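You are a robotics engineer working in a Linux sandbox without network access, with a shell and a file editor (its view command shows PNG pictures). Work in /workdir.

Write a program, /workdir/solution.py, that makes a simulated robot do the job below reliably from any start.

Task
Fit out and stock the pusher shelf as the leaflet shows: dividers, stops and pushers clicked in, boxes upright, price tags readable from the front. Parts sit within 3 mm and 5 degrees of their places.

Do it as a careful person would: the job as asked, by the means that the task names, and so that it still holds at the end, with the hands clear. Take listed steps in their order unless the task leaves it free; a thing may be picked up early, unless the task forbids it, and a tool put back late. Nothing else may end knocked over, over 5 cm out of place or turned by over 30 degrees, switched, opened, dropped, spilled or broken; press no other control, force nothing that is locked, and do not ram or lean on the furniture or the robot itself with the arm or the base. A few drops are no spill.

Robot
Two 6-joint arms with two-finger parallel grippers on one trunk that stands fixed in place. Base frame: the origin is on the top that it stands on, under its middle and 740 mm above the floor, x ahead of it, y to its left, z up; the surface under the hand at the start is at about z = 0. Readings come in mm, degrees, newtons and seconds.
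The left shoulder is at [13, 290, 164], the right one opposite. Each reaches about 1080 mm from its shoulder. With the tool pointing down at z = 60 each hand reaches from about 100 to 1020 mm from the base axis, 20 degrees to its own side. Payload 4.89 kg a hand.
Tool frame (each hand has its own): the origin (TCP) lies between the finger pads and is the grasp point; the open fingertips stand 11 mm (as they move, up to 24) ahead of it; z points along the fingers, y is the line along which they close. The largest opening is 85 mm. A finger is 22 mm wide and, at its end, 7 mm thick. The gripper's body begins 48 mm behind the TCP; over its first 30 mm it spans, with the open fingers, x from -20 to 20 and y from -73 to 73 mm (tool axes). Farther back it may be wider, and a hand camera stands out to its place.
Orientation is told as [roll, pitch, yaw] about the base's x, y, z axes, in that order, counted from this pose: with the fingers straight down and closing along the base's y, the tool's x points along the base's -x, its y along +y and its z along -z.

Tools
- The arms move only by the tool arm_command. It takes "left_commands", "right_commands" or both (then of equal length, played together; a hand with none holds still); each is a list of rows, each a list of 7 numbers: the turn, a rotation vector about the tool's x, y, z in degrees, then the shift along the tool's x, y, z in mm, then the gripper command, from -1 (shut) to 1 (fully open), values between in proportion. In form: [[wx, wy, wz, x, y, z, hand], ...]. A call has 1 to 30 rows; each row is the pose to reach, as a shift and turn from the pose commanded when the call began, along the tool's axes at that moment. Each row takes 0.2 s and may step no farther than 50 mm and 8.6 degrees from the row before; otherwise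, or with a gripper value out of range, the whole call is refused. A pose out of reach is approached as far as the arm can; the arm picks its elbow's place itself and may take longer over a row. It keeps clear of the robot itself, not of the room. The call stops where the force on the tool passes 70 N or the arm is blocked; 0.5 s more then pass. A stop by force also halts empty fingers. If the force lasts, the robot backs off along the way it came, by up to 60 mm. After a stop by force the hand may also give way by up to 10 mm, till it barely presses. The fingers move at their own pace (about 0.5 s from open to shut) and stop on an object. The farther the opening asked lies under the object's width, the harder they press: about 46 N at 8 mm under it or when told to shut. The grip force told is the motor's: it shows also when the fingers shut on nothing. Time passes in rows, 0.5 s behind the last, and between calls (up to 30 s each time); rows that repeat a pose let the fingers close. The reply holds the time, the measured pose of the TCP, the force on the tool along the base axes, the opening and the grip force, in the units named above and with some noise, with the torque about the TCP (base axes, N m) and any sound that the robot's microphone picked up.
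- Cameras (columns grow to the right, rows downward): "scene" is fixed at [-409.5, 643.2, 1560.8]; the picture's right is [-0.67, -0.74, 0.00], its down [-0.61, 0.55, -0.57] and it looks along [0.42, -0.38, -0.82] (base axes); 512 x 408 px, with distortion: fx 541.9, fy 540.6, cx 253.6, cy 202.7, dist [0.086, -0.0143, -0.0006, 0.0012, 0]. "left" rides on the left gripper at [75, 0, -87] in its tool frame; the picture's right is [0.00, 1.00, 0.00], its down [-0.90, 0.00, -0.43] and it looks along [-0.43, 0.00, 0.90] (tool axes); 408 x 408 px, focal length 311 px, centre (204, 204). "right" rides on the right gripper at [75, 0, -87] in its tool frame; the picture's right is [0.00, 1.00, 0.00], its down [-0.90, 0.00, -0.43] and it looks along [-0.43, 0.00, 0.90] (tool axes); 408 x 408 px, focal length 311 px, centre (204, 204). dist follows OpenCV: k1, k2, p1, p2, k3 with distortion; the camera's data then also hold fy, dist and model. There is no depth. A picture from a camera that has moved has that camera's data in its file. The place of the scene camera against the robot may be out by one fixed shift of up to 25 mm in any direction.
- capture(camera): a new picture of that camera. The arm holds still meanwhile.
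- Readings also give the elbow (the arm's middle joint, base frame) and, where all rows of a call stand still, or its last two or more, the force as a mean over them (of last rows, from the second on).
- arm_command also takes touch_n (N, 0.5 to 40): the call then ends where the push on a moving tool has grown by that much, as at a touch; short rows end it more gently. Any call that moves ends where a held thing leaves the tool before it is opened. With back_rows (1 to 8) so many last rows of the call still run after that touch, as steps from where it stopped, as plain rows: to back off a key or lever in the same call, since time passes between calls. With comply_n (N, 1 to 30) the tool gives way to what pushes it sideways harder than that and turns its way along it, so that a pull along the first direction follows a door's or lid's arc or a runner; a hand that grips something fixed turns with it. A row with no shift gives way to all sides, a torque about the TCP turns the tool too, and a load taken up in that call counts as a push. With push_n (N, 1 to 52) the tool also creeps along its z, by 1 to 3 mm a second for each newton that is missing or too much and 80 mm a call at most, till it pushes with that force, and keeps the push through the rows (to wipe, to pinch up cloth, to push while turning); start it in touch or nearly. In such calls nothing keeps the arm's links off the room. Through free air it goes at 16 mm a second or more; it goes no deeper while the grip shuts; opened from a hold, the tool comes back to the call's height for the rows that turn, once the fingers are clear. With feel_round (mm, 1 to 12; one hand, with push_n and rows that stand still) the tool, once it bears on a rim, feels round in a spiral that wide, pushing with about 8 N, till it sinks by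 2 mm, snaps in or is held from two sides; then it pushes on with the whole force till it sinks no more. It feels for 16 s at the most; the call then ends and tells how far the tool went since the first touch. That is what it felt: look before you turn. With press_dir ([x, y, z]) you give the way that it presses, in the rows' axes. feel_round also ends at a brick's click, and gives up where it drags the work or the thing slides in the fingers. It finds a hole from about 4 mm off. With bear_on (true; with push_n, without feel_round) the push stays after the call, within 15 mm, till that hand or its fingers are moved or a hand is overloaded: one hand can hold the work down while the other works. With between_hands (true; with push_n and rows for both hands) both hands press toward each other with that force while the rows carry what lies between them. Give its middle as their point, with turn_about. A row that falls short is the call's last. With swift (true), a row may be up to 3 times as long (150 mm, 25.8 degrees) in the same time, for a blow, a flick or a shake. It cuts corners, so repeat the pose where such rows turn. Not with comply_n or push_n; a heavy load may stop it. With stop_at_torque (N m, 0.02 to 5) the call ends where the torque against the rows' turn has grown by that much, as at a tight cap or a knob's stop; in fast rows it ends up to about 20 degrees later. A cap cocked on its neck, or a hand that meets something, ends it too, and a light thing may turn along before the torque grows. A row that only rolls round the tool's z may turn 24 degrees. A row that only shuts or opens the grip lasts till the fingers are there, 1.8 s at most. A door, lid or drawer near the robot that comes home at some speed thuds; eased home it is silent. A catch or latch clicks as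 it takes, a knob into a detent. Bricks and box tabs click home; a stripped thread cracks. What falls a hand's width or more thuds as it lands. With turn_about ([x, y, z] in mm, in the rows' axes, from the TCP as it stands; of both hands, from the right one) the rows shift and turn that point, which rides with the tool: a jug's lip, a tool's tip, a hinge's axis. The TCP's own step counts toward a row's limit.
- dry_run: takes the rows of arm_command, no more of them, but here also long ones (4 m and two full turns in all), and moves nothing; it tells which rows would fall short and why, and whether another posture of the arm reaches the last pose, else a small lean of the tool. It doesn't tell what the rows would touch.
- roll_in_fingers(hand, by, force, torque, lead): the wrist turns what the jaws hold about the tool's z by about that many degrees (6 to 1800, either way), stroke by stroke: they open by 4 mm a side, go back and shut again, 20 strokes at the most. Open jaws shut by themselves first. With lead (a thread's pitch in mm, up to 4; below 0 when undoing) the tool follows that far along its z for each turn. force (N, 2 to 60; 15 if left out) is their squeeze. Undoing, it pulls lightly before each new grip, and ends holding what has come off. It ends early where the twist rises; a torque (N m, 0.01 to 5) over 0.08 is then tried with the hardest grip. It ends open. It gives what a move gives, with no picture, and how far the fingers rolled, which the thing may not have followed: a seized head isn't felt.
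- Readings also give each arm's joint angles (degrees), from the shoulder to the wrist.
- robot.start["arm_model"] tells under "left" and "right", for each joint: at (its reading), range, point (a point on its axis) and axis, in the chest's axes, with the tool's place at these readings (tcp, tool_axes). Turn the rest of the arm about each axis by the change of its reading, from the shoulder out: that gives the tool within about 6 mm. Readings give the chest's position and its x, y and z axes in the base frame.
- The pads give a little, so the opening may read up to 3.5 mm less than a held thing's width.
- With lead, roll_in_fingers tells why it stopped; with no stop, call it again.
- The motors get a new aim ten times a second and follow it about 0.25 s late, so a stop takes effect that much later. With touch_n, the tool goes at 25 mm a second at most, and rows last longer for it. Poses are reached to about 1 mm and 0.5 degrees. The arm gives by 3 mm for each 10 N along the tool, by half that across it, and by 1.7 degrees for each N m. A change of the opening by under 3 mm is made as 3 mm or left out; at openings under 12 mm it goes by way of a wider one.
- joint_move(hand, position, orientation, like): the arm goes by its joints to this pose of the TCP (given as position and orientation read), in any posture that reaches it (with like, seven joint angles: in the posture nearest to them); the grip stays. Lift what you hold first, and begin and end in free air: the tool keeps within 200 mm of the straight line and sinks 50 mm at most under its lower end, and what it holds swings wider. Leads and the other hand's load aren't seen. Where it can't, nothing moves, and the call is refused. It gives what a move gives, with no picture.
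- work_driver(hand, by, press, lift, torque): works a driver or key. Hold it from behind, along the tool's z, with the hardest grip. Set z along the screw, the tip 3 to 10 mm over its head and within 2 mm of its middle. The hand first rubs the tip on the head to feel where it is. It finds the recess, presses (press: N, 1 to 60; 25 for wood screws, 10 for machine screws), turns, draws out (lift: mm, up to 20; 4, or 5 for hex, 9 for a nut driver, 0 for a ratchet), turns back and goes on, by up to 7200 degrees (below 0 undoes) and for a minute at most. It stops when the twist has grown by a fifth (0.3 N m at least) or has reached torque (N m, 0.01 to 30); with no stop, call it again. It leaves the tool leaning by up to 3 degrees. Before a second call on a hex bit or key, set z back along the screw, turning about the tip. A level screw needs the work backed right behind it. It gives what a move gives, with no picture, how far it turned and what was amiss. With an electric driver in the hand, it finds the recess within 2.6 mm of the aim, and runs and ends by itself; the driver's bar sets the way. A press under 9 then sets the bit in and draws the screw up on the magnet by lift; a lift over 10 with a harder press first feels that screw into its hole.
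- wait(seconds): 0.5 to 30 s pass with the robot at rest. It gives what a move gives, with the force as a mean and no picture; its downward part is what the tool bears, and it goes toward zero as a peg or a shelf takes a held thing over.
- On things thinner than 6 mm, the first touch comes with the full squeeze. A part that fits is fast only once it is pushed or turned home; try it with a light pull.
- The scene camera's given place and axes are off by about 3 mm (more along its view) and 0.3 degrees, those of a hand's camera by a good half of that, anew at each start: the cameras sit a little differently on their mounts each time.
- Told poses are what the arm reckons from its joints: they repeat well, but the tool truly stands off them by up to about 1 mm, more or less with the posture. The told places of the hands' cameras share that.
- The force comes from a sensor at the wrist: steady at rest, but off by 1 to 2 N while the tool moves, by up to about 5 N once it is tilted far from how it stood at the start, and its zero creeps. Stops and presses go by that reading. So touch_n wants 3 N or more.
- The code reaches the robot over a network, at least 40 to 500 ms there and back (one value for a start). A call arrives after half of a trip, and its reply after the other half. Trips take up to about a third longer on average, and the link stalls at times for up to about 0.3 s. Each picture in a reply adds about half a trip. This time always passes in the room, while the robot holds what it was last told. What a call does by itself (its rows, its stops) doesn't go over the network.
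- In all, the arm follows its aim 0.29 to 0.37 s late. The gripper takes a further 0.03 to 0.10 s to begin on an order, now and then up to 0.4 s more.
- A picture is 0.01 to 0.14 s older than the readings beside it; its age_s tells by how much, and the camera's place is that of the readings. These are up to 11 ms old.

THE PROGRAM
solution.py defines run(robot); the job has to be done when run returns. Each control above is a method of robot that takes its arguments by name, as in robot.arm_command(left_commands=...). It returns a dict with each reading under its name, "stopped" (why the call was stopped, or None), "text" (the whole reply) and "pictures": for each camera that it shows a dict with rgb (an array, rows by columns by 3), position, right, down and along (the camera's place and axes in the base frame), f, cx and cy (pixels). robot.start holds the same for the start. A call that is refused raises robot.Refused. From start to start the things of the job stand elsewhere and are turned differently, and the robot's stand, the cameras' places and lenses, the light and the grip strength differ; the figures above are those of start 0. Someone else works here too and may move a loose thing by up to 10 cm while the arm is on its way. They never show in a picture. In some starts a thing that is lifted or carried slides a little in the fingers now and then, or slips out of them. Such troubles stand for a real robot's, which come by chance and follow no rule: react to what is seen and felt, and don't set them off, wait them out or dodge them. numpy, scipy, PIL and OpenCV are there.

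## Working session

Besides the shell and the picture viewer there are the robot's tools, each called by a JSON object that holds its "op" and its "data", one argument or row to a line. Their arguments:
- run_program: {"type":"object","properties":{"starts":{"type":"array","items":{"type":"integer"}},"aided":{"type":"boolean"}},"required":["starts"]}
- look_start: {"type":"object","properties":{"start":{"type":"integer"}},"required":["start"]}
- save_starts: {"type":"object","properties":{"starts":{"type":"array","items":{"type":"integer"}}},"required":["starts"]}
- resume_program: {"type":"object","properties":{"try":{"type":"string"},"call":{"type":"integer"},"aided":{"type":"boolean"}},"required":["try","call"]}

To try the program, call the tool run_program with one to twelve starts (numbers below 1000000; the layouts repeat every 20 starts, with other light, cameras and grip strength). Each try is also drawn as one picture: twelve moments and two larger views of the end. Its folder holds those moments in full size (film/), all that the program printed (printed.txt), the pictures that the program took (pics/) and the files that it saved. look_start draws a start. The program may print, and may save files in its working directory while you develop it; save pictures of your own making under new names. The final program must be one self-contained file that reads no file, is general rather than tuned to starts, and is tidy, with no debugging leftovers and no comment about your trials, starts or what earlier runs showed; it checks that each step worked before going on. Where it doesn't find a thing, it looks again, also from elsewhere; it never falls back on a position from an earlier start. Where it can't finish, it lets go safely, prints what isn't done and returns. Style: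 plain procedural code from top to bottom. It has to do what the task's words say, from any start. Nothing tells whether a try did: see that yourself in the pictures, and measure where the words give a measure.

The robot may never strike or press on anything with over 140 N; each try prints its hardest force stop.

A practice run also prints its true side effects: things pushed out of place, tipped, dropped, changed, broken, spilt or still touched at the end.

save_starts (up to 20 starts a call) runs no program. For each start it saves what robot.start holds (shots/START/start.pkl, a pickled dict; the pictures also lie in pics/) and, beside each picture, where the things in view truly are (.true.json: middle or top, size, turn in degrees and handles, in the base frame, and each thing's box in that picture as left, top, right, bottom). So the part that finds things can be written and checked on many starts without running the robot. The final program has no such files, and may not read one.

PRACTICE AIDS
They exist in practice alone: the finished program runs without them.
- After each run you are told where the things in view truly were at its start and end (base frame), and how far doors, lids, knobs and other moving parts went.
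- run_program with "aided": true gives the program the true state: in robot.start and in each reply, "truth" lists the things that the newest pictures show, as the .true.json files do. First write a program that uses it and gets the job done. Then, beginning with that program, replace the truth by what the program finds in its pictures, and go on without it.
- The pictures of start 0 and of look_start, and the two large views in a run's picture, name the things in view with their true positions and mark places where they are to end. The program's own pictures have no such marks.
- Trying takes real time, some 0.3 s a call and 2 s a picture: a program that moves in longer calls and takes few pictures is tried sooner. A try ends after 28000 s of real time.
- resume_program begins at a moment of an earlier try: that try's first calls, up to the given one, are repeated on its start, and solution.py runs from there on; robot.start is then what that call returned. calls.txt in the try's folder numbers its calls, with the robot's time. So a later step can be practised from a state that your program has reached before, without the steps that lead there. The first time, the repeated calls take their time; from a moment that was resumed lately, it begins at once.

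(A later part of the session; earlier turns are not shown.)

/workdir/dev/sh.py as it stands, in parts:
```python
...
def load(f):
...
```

View /workdir/view/end_036_0.png

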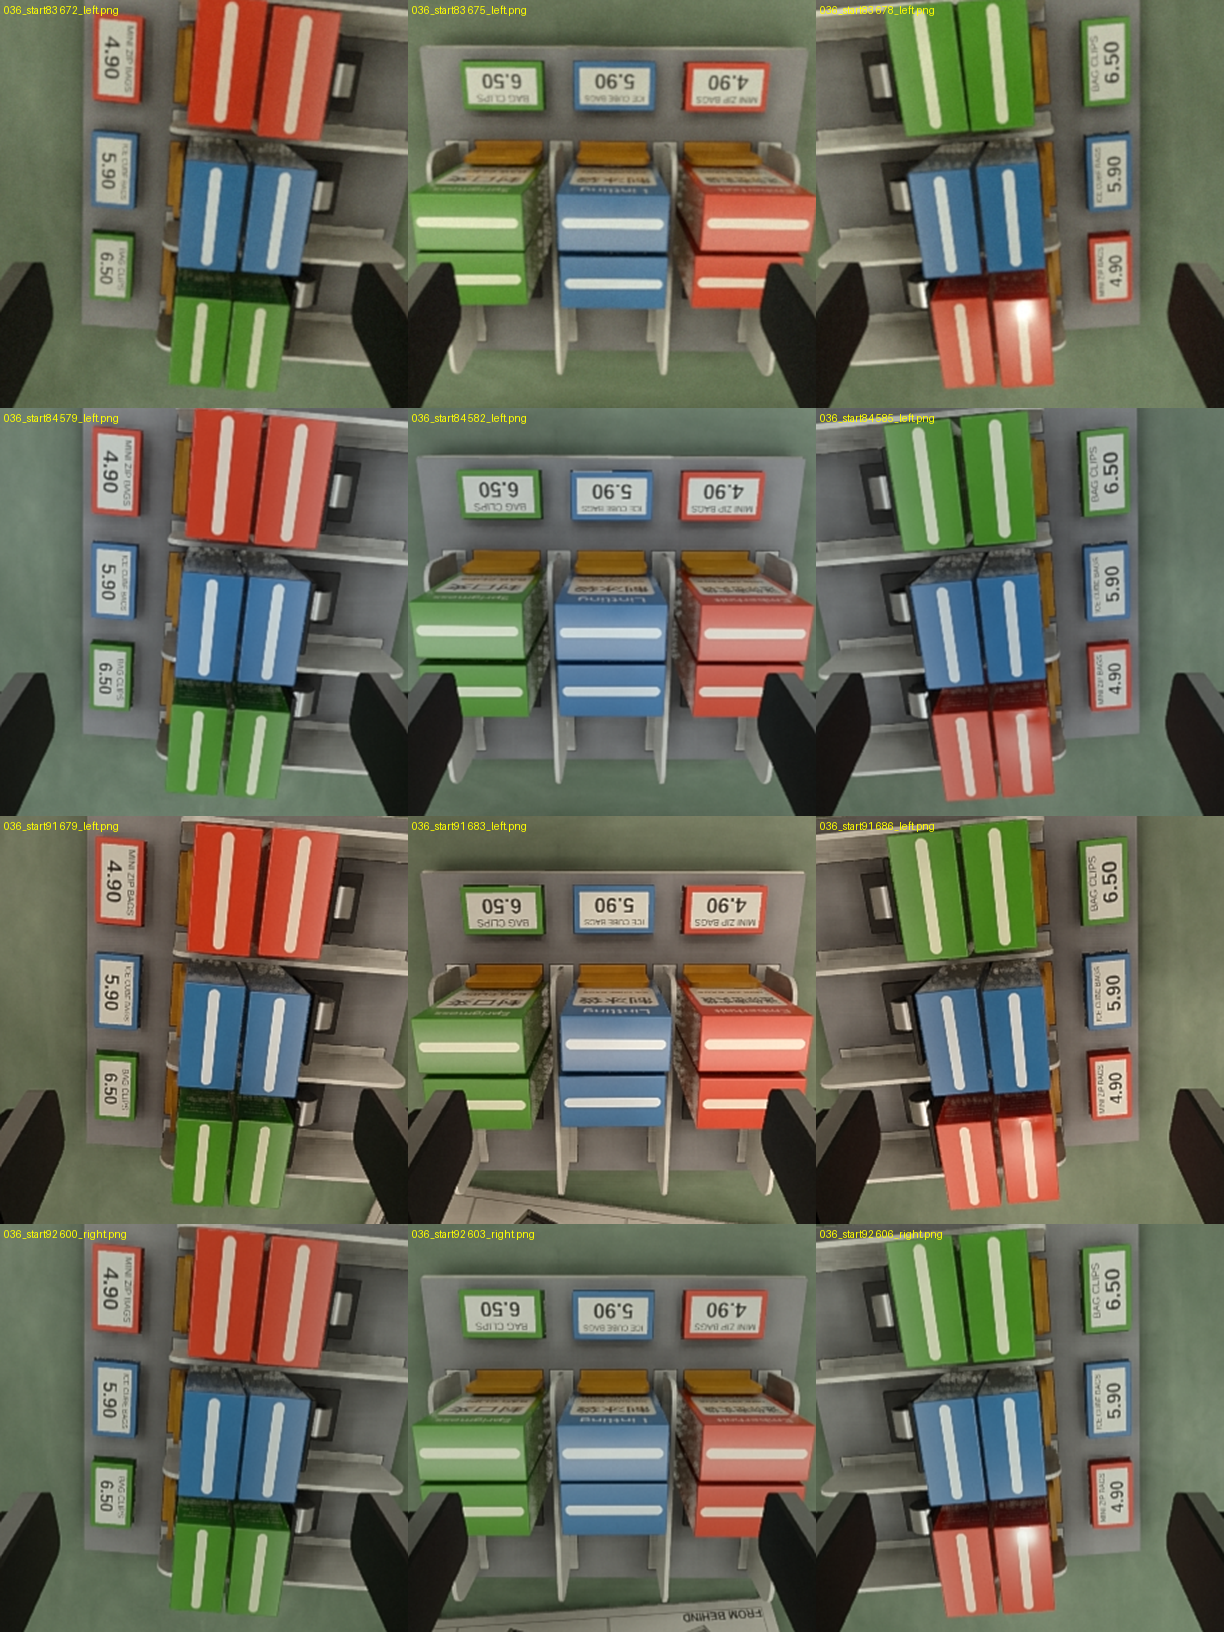

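View /workdir/view/end_036_1.png

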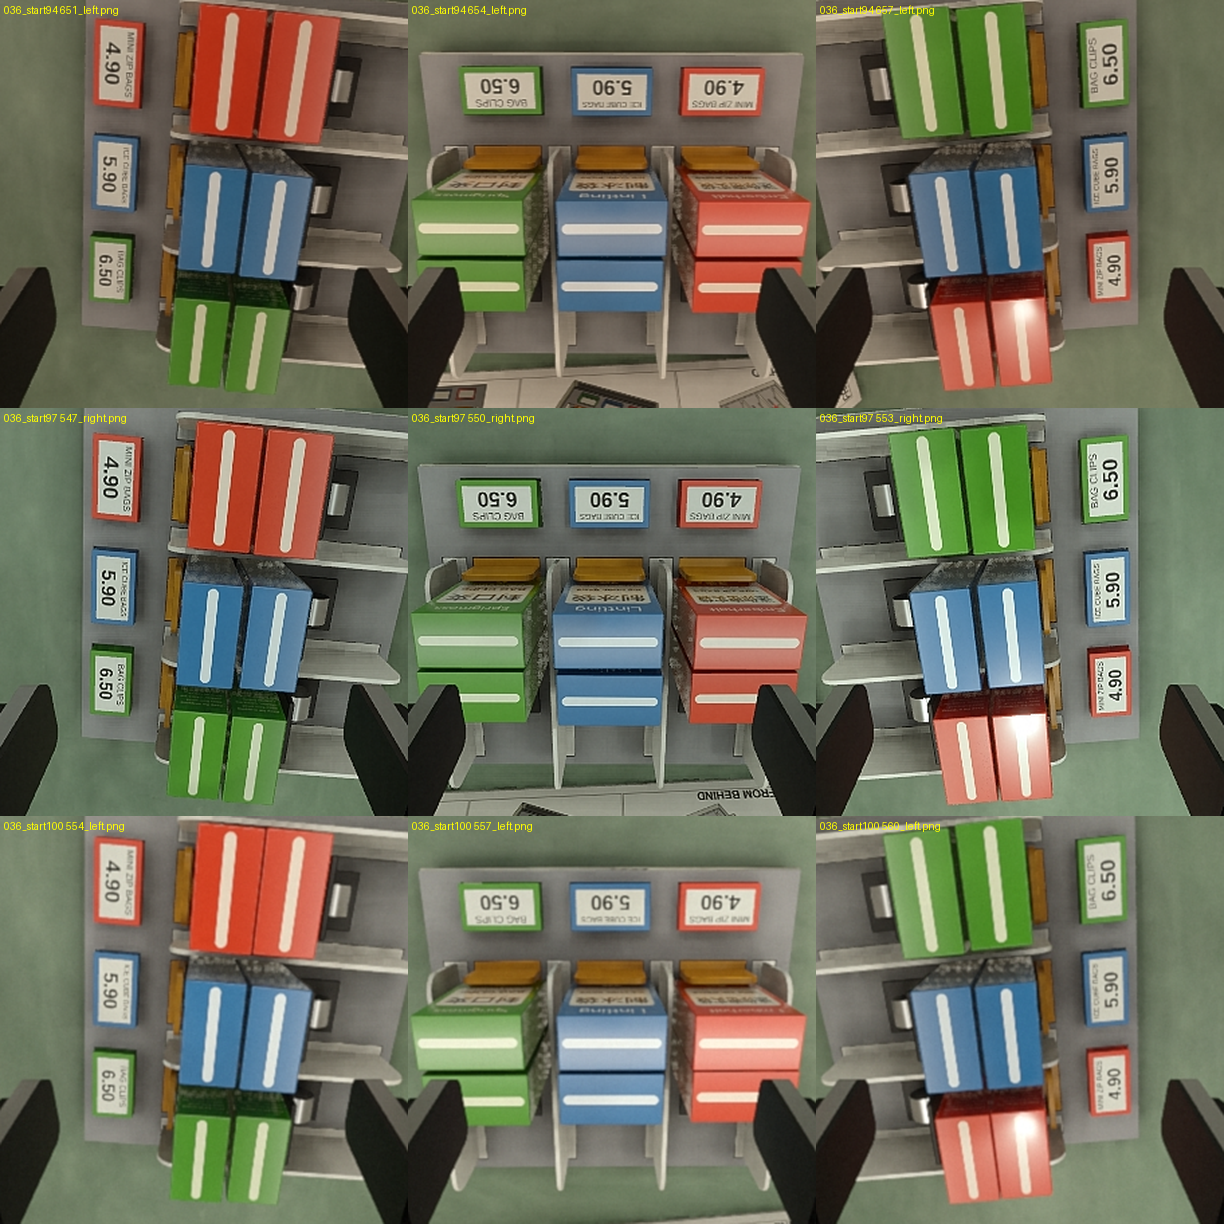

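View /workdir/view/end_036_2.png

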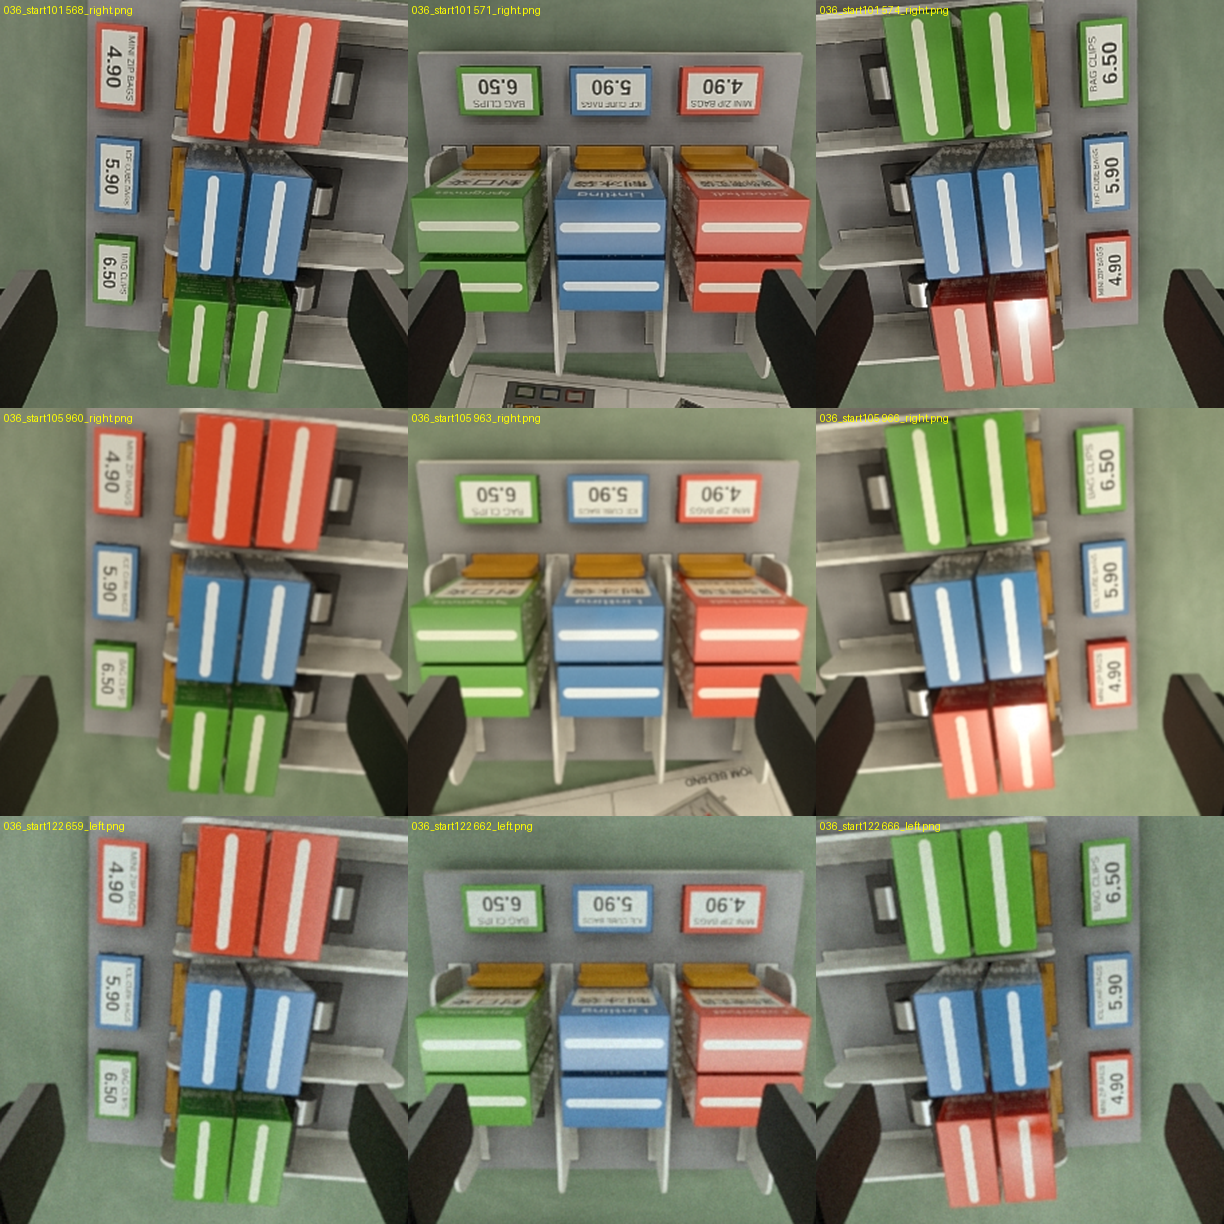

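```bash
cd /workdir && md5sum solution.py runs/036_*/solution.py | awk '{print $1}' | sort | uniq -c; ls start0 start0/pics shots | head -60; ls shots/0; python3 - <<'EOF'
import json,glob
for f in sorted(glob.glob('shots/0/**/*.true.json',recursive=True))[:1]:
    d=json.load(open(f)); print(f); print(json.dumps(d)[:2500])
EOF
ls view | grep -i "leaf\|goal\|mark" | head -30
```

```text
     11 2a58ae1ce049baad90747591559b1163
shots:
0
1
10
11
12
13
14
15
16
17
18
19
2
3
4
5
6
7
8
9

start0:
pics

start0/pics:
000_left.json
000_left.png
000_right.json
000_right.png
000_scene.json
000_scene.png
pics
start.pkl
shots/0/pics/000_left.true.json
{"time_s": 0.0, "things": [{"name": "mini zip bag box", "centre": [281.0, -316.0, 45.0], "size": [56.0, 30.0, 90.0], "yaw": -99.0, "tilt": 0, "foot_top_z": [0.0, 90.0]}, {"name": "mini zip bag box", "centre": [458.0, -319.0, 45.0], "size": [56.0, 30.0, 90.0], "yaw": -152.0, "tilt": 0, "foot_top_z": [0.0, 90.0]}, {"name": "red price tag", "centre": [255.0, -480.0, 8.0], "size": [52.0, 30.0, 16.0], "yaw": -62.0, "tilt": 0, "foot_top_z": [0.0, 16.0]}, {"name": "ice cube bag box", "centre": [368.0, -343.0, 45.0], "size": [56.0, 30.0, 90.0], "yaw": 179.0, "tilt": 0, "foot_top_z": [0.0, 90.0]}, {"name": "ice cube bag box", "centre": [477.0, -429.0, 45.0], "size": [56.0, 30.0, 90.0], "yaw": -71.0, "tilt": 0, "foot_top_z": [0.0, 90.0]}, {"name": "blue price tag", "centre": [107.0, -138.0, 8.0], "size": [52.0, 30.0, 16.0], "yaw": -106.0, "tilt": 0, "foot_top_z": [0.0, 16.0]}, {"name": "bag clip box", "centre": [286.0, -239.0, 45.0], "size": [56.0, 30.0, 90.0], "yaw": -49.0, "tilt": 0, "foot_top_z": [0.0, 90.0]}, {"name": "bag clip box", "centre": [414.0, -228.0, 45.0], "size": [56.0, 30.0, 90.0], "yaw": -86.0, "tilt": 0, "foot_top_z": [0.0, 90.0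]}, {"name": "green price tag", "centre": [334.0, -403.0, 8.0], "size": [52.0, 30.0, 16.0], "yaw": -93.0, "tilt": 0, "foot_top_z": [0.0, 16.0]}, {"name": "shelf divider", "centre": [113.0, 114.0, 27.0], "size": [16.0, 160.0, 54.0], "yaw": 31.0, "tilt": 0, "foot_top_z": [0.0, 54.0]}, {"name": "shelf divider", "centre": [202.0, 207.0, 27.0], "size": [16.0, 160.0, 54.0], "yaw": -5.0, "tilt": 0, "foot_top_z": [0.0, 54.0]}, {"name": "shelf divider", "centre": [303.0, 220.0, 27.0], "size": [16.0, 160.0, 54.0], "yaw": -4.0, "tilt": 0, "foot_top_z": [0.0, 54.0]}, {"name": "shelf divider", "centre": [420.0, 188.0, 27.0], "size": [16.0, 160.0, 54.0], "yaw": -14.0, "tilt": 0, "foot_top_z": [0.0, 54.0], "box": [290, 0, 398, 24]}, {"name": "lane pusher", "centre": [233.0, 346.0, 18.0], "size": [44.0, 36.0, 66.0], "yaw": 29.0, "tilt": 90, "foot_top_z": [0.0, 36.0]}, {"name": "front stop", "centre": [439.0, 311.0, 18.0], "size": [46.0, 16.0, 36.0], "yaw": -6.0, "tilt": 0, "foot_top_z": [0.0, 36.0], "box": [402, 24, 408, 41]}, {"name": "lane pusher", "centre": [299.0, 337.0, 33.0], "size": [44.0, 36.0, 66.0], "yaw": -90.0, "tilt": 0, "foot_top_z": [0.0, 66.0]}]}
leaf.png
leaf2.png
```

View /workdir/start0/pics/000_scene.png

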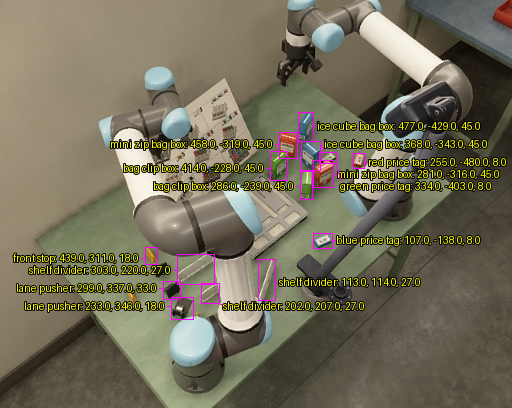

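```bash
cd /workdir && ls dev view data | head -220; grep -ln "leaf" dev/*.py
```

```text
data:
L0.pkl
L1.pkl
L10.pkl
L11.pkl
L12.pkl
L13.pkl
L14.pkl
L15.pkl
L16.pkl
L17.pkl
L18.pkl
L19.pkl
L2.pkl
L3.pkl
L4.pkl
L5.pkl
L6.pkl
L7.pkl
L8.pkl
L9.pkl
probe.pkl
probeX.pkl
px.pkl
solution_final_a.py
src_023
src_024
src_026
src_030
src_031
src_034
src_before_ctx
survey0.pkl
survey15.pkl
survey16.pkl
survey17.pkl
survey19.pkl
survey5.pkl
survey7.pkl
survey9.pkl
w0.pkl
w15.pkl
w16.pkl
w17.pkl
w19.pkl
w5.pkl
w7.pkl
w9.pkl

dev:
all8.sh
base0.py
build.py
ed.py
endview.py
fit0.py
k0.py
lg.py
lib.py
m0.py
pk.py
pl.py
sh.py
slides.py
ss.py
sum.sh
sv.py
t1.py
t10.py
t11.py
t12.py
t13.py
t14.py
t15.py
t16.py
t17.py
t18.py
t19.py
t2.py
t20.py
t21.py
t22.py
t23.py
t24.py
t3.py
t30.py
t31.py
t32.py
t33.py
t34.py
t35.py
t36.py
t4.py
t40.py
t41.py
t42.py
t43.py
t5.py
t50.py
t51.py
t52.py
t53.py
t54.py
t6.py
t7.py
t8.py
t9.py
x_arm.py
x_box.py
x_box2.py
x_box3.py
x_drop.py
x_leaf.py
x_log.py
x_probe.py
x_probe2.py
x_profile.py
x_survey.py

view:
a.png
b.png
c.png
end_036_0.png
end_036_1.png
end_036_2.png
leaf.png
leaf2.png
o.png
s1.png
s2.png
top.png
dev/t16.py
dev/t23.py
dev/t50.py
dev/t8.py
dev/t9.py
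dev/x_box.py
dev/x_box2.py
dev/x_box3.py
dev/x_leaf.py
```

View /workdir/view/leaf2.png

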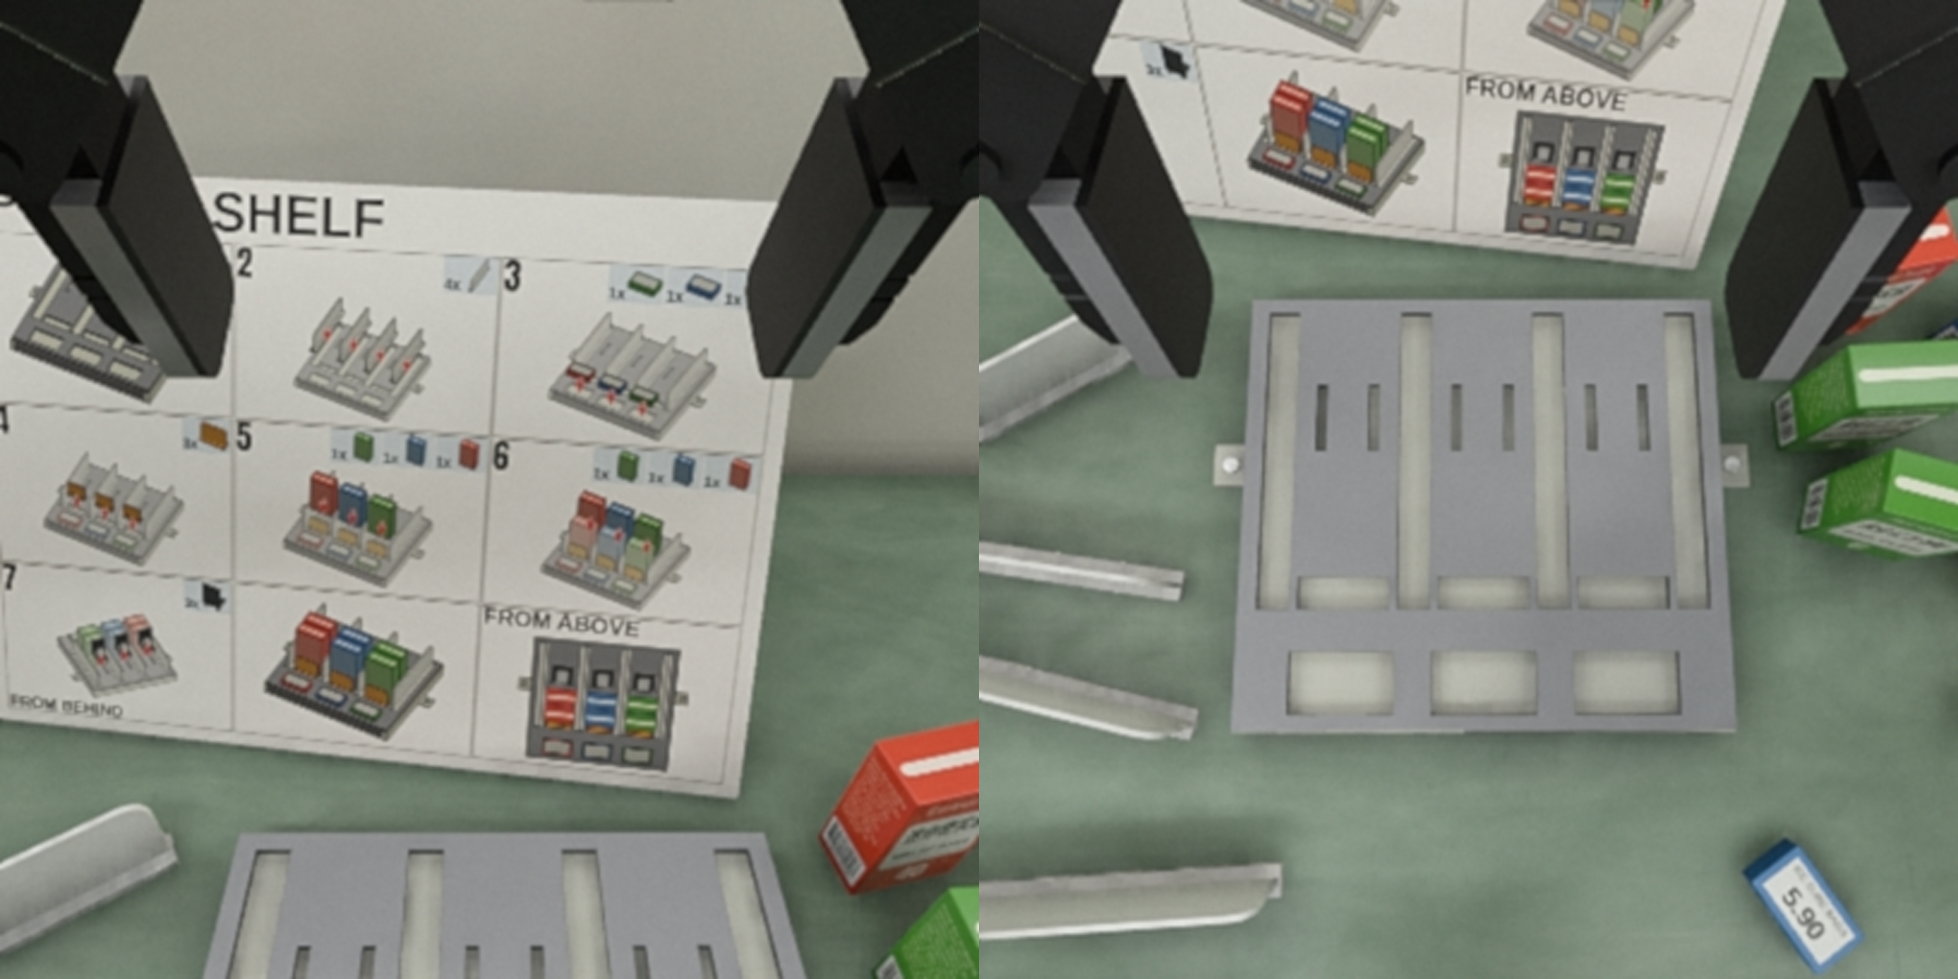

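```bash
cd /workdir && cat dev/x_leaf.py; ls -la view/top.png; grep -ln "top.png" dev/*.py; ls runs | head -30
```

```text
import pickle
def run(robot):
    begin(robot); survey(); L=world['leaflet']; out=[]
    n=np.array([-0.891,0,0.454])
    for hand in HANDS:
      for (y,up) in ((-140,50),(0,50),(0,130),(140,130),(-140,130),(140,50)):
        for d,lean in ((150,25),(170,30),(200,35)):
            t=np.array([-97+up*0.454,y,up*0.891]); way=frame(turn=(0,lean,0))[:3,:3]@n
            v=look_from(hand,[(apply(L,t+way*d),apply(L,t),turn_of(L)[2])])
            if v: out+=v; print(hand,y,up,d); break
      if len(out)>3: break
    pickle.dump(({k:v for k,v in world.items() if k not in('robot','fixtures')},out),open('leaf.pkl','wb'))
-rw-r--r-- 1 agent agent 749042 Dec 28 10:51 view/top.png
dev/t23.py
002_start1
003_start1
004_start1
005_start1
006_start1
007_start1
008_start0
008_start15
008_start16
008_start17
008_start19
008_start5
008_start7
008_start9
009_start1
010_start16
011_start1
011_start2
012_start20
012_start21
012_start22
012_start23
012_start24
012_start25
012_start26
012_start27
012_start28
012_start29
013_start30
013_start31
```

View /workdir/view/top.png

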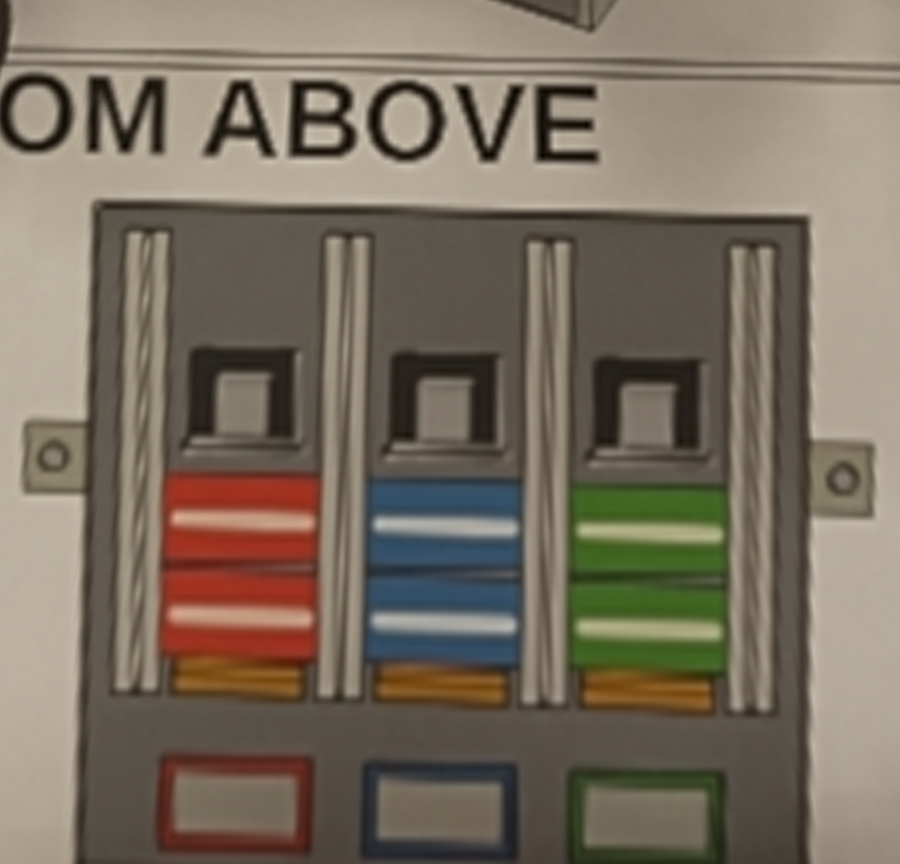

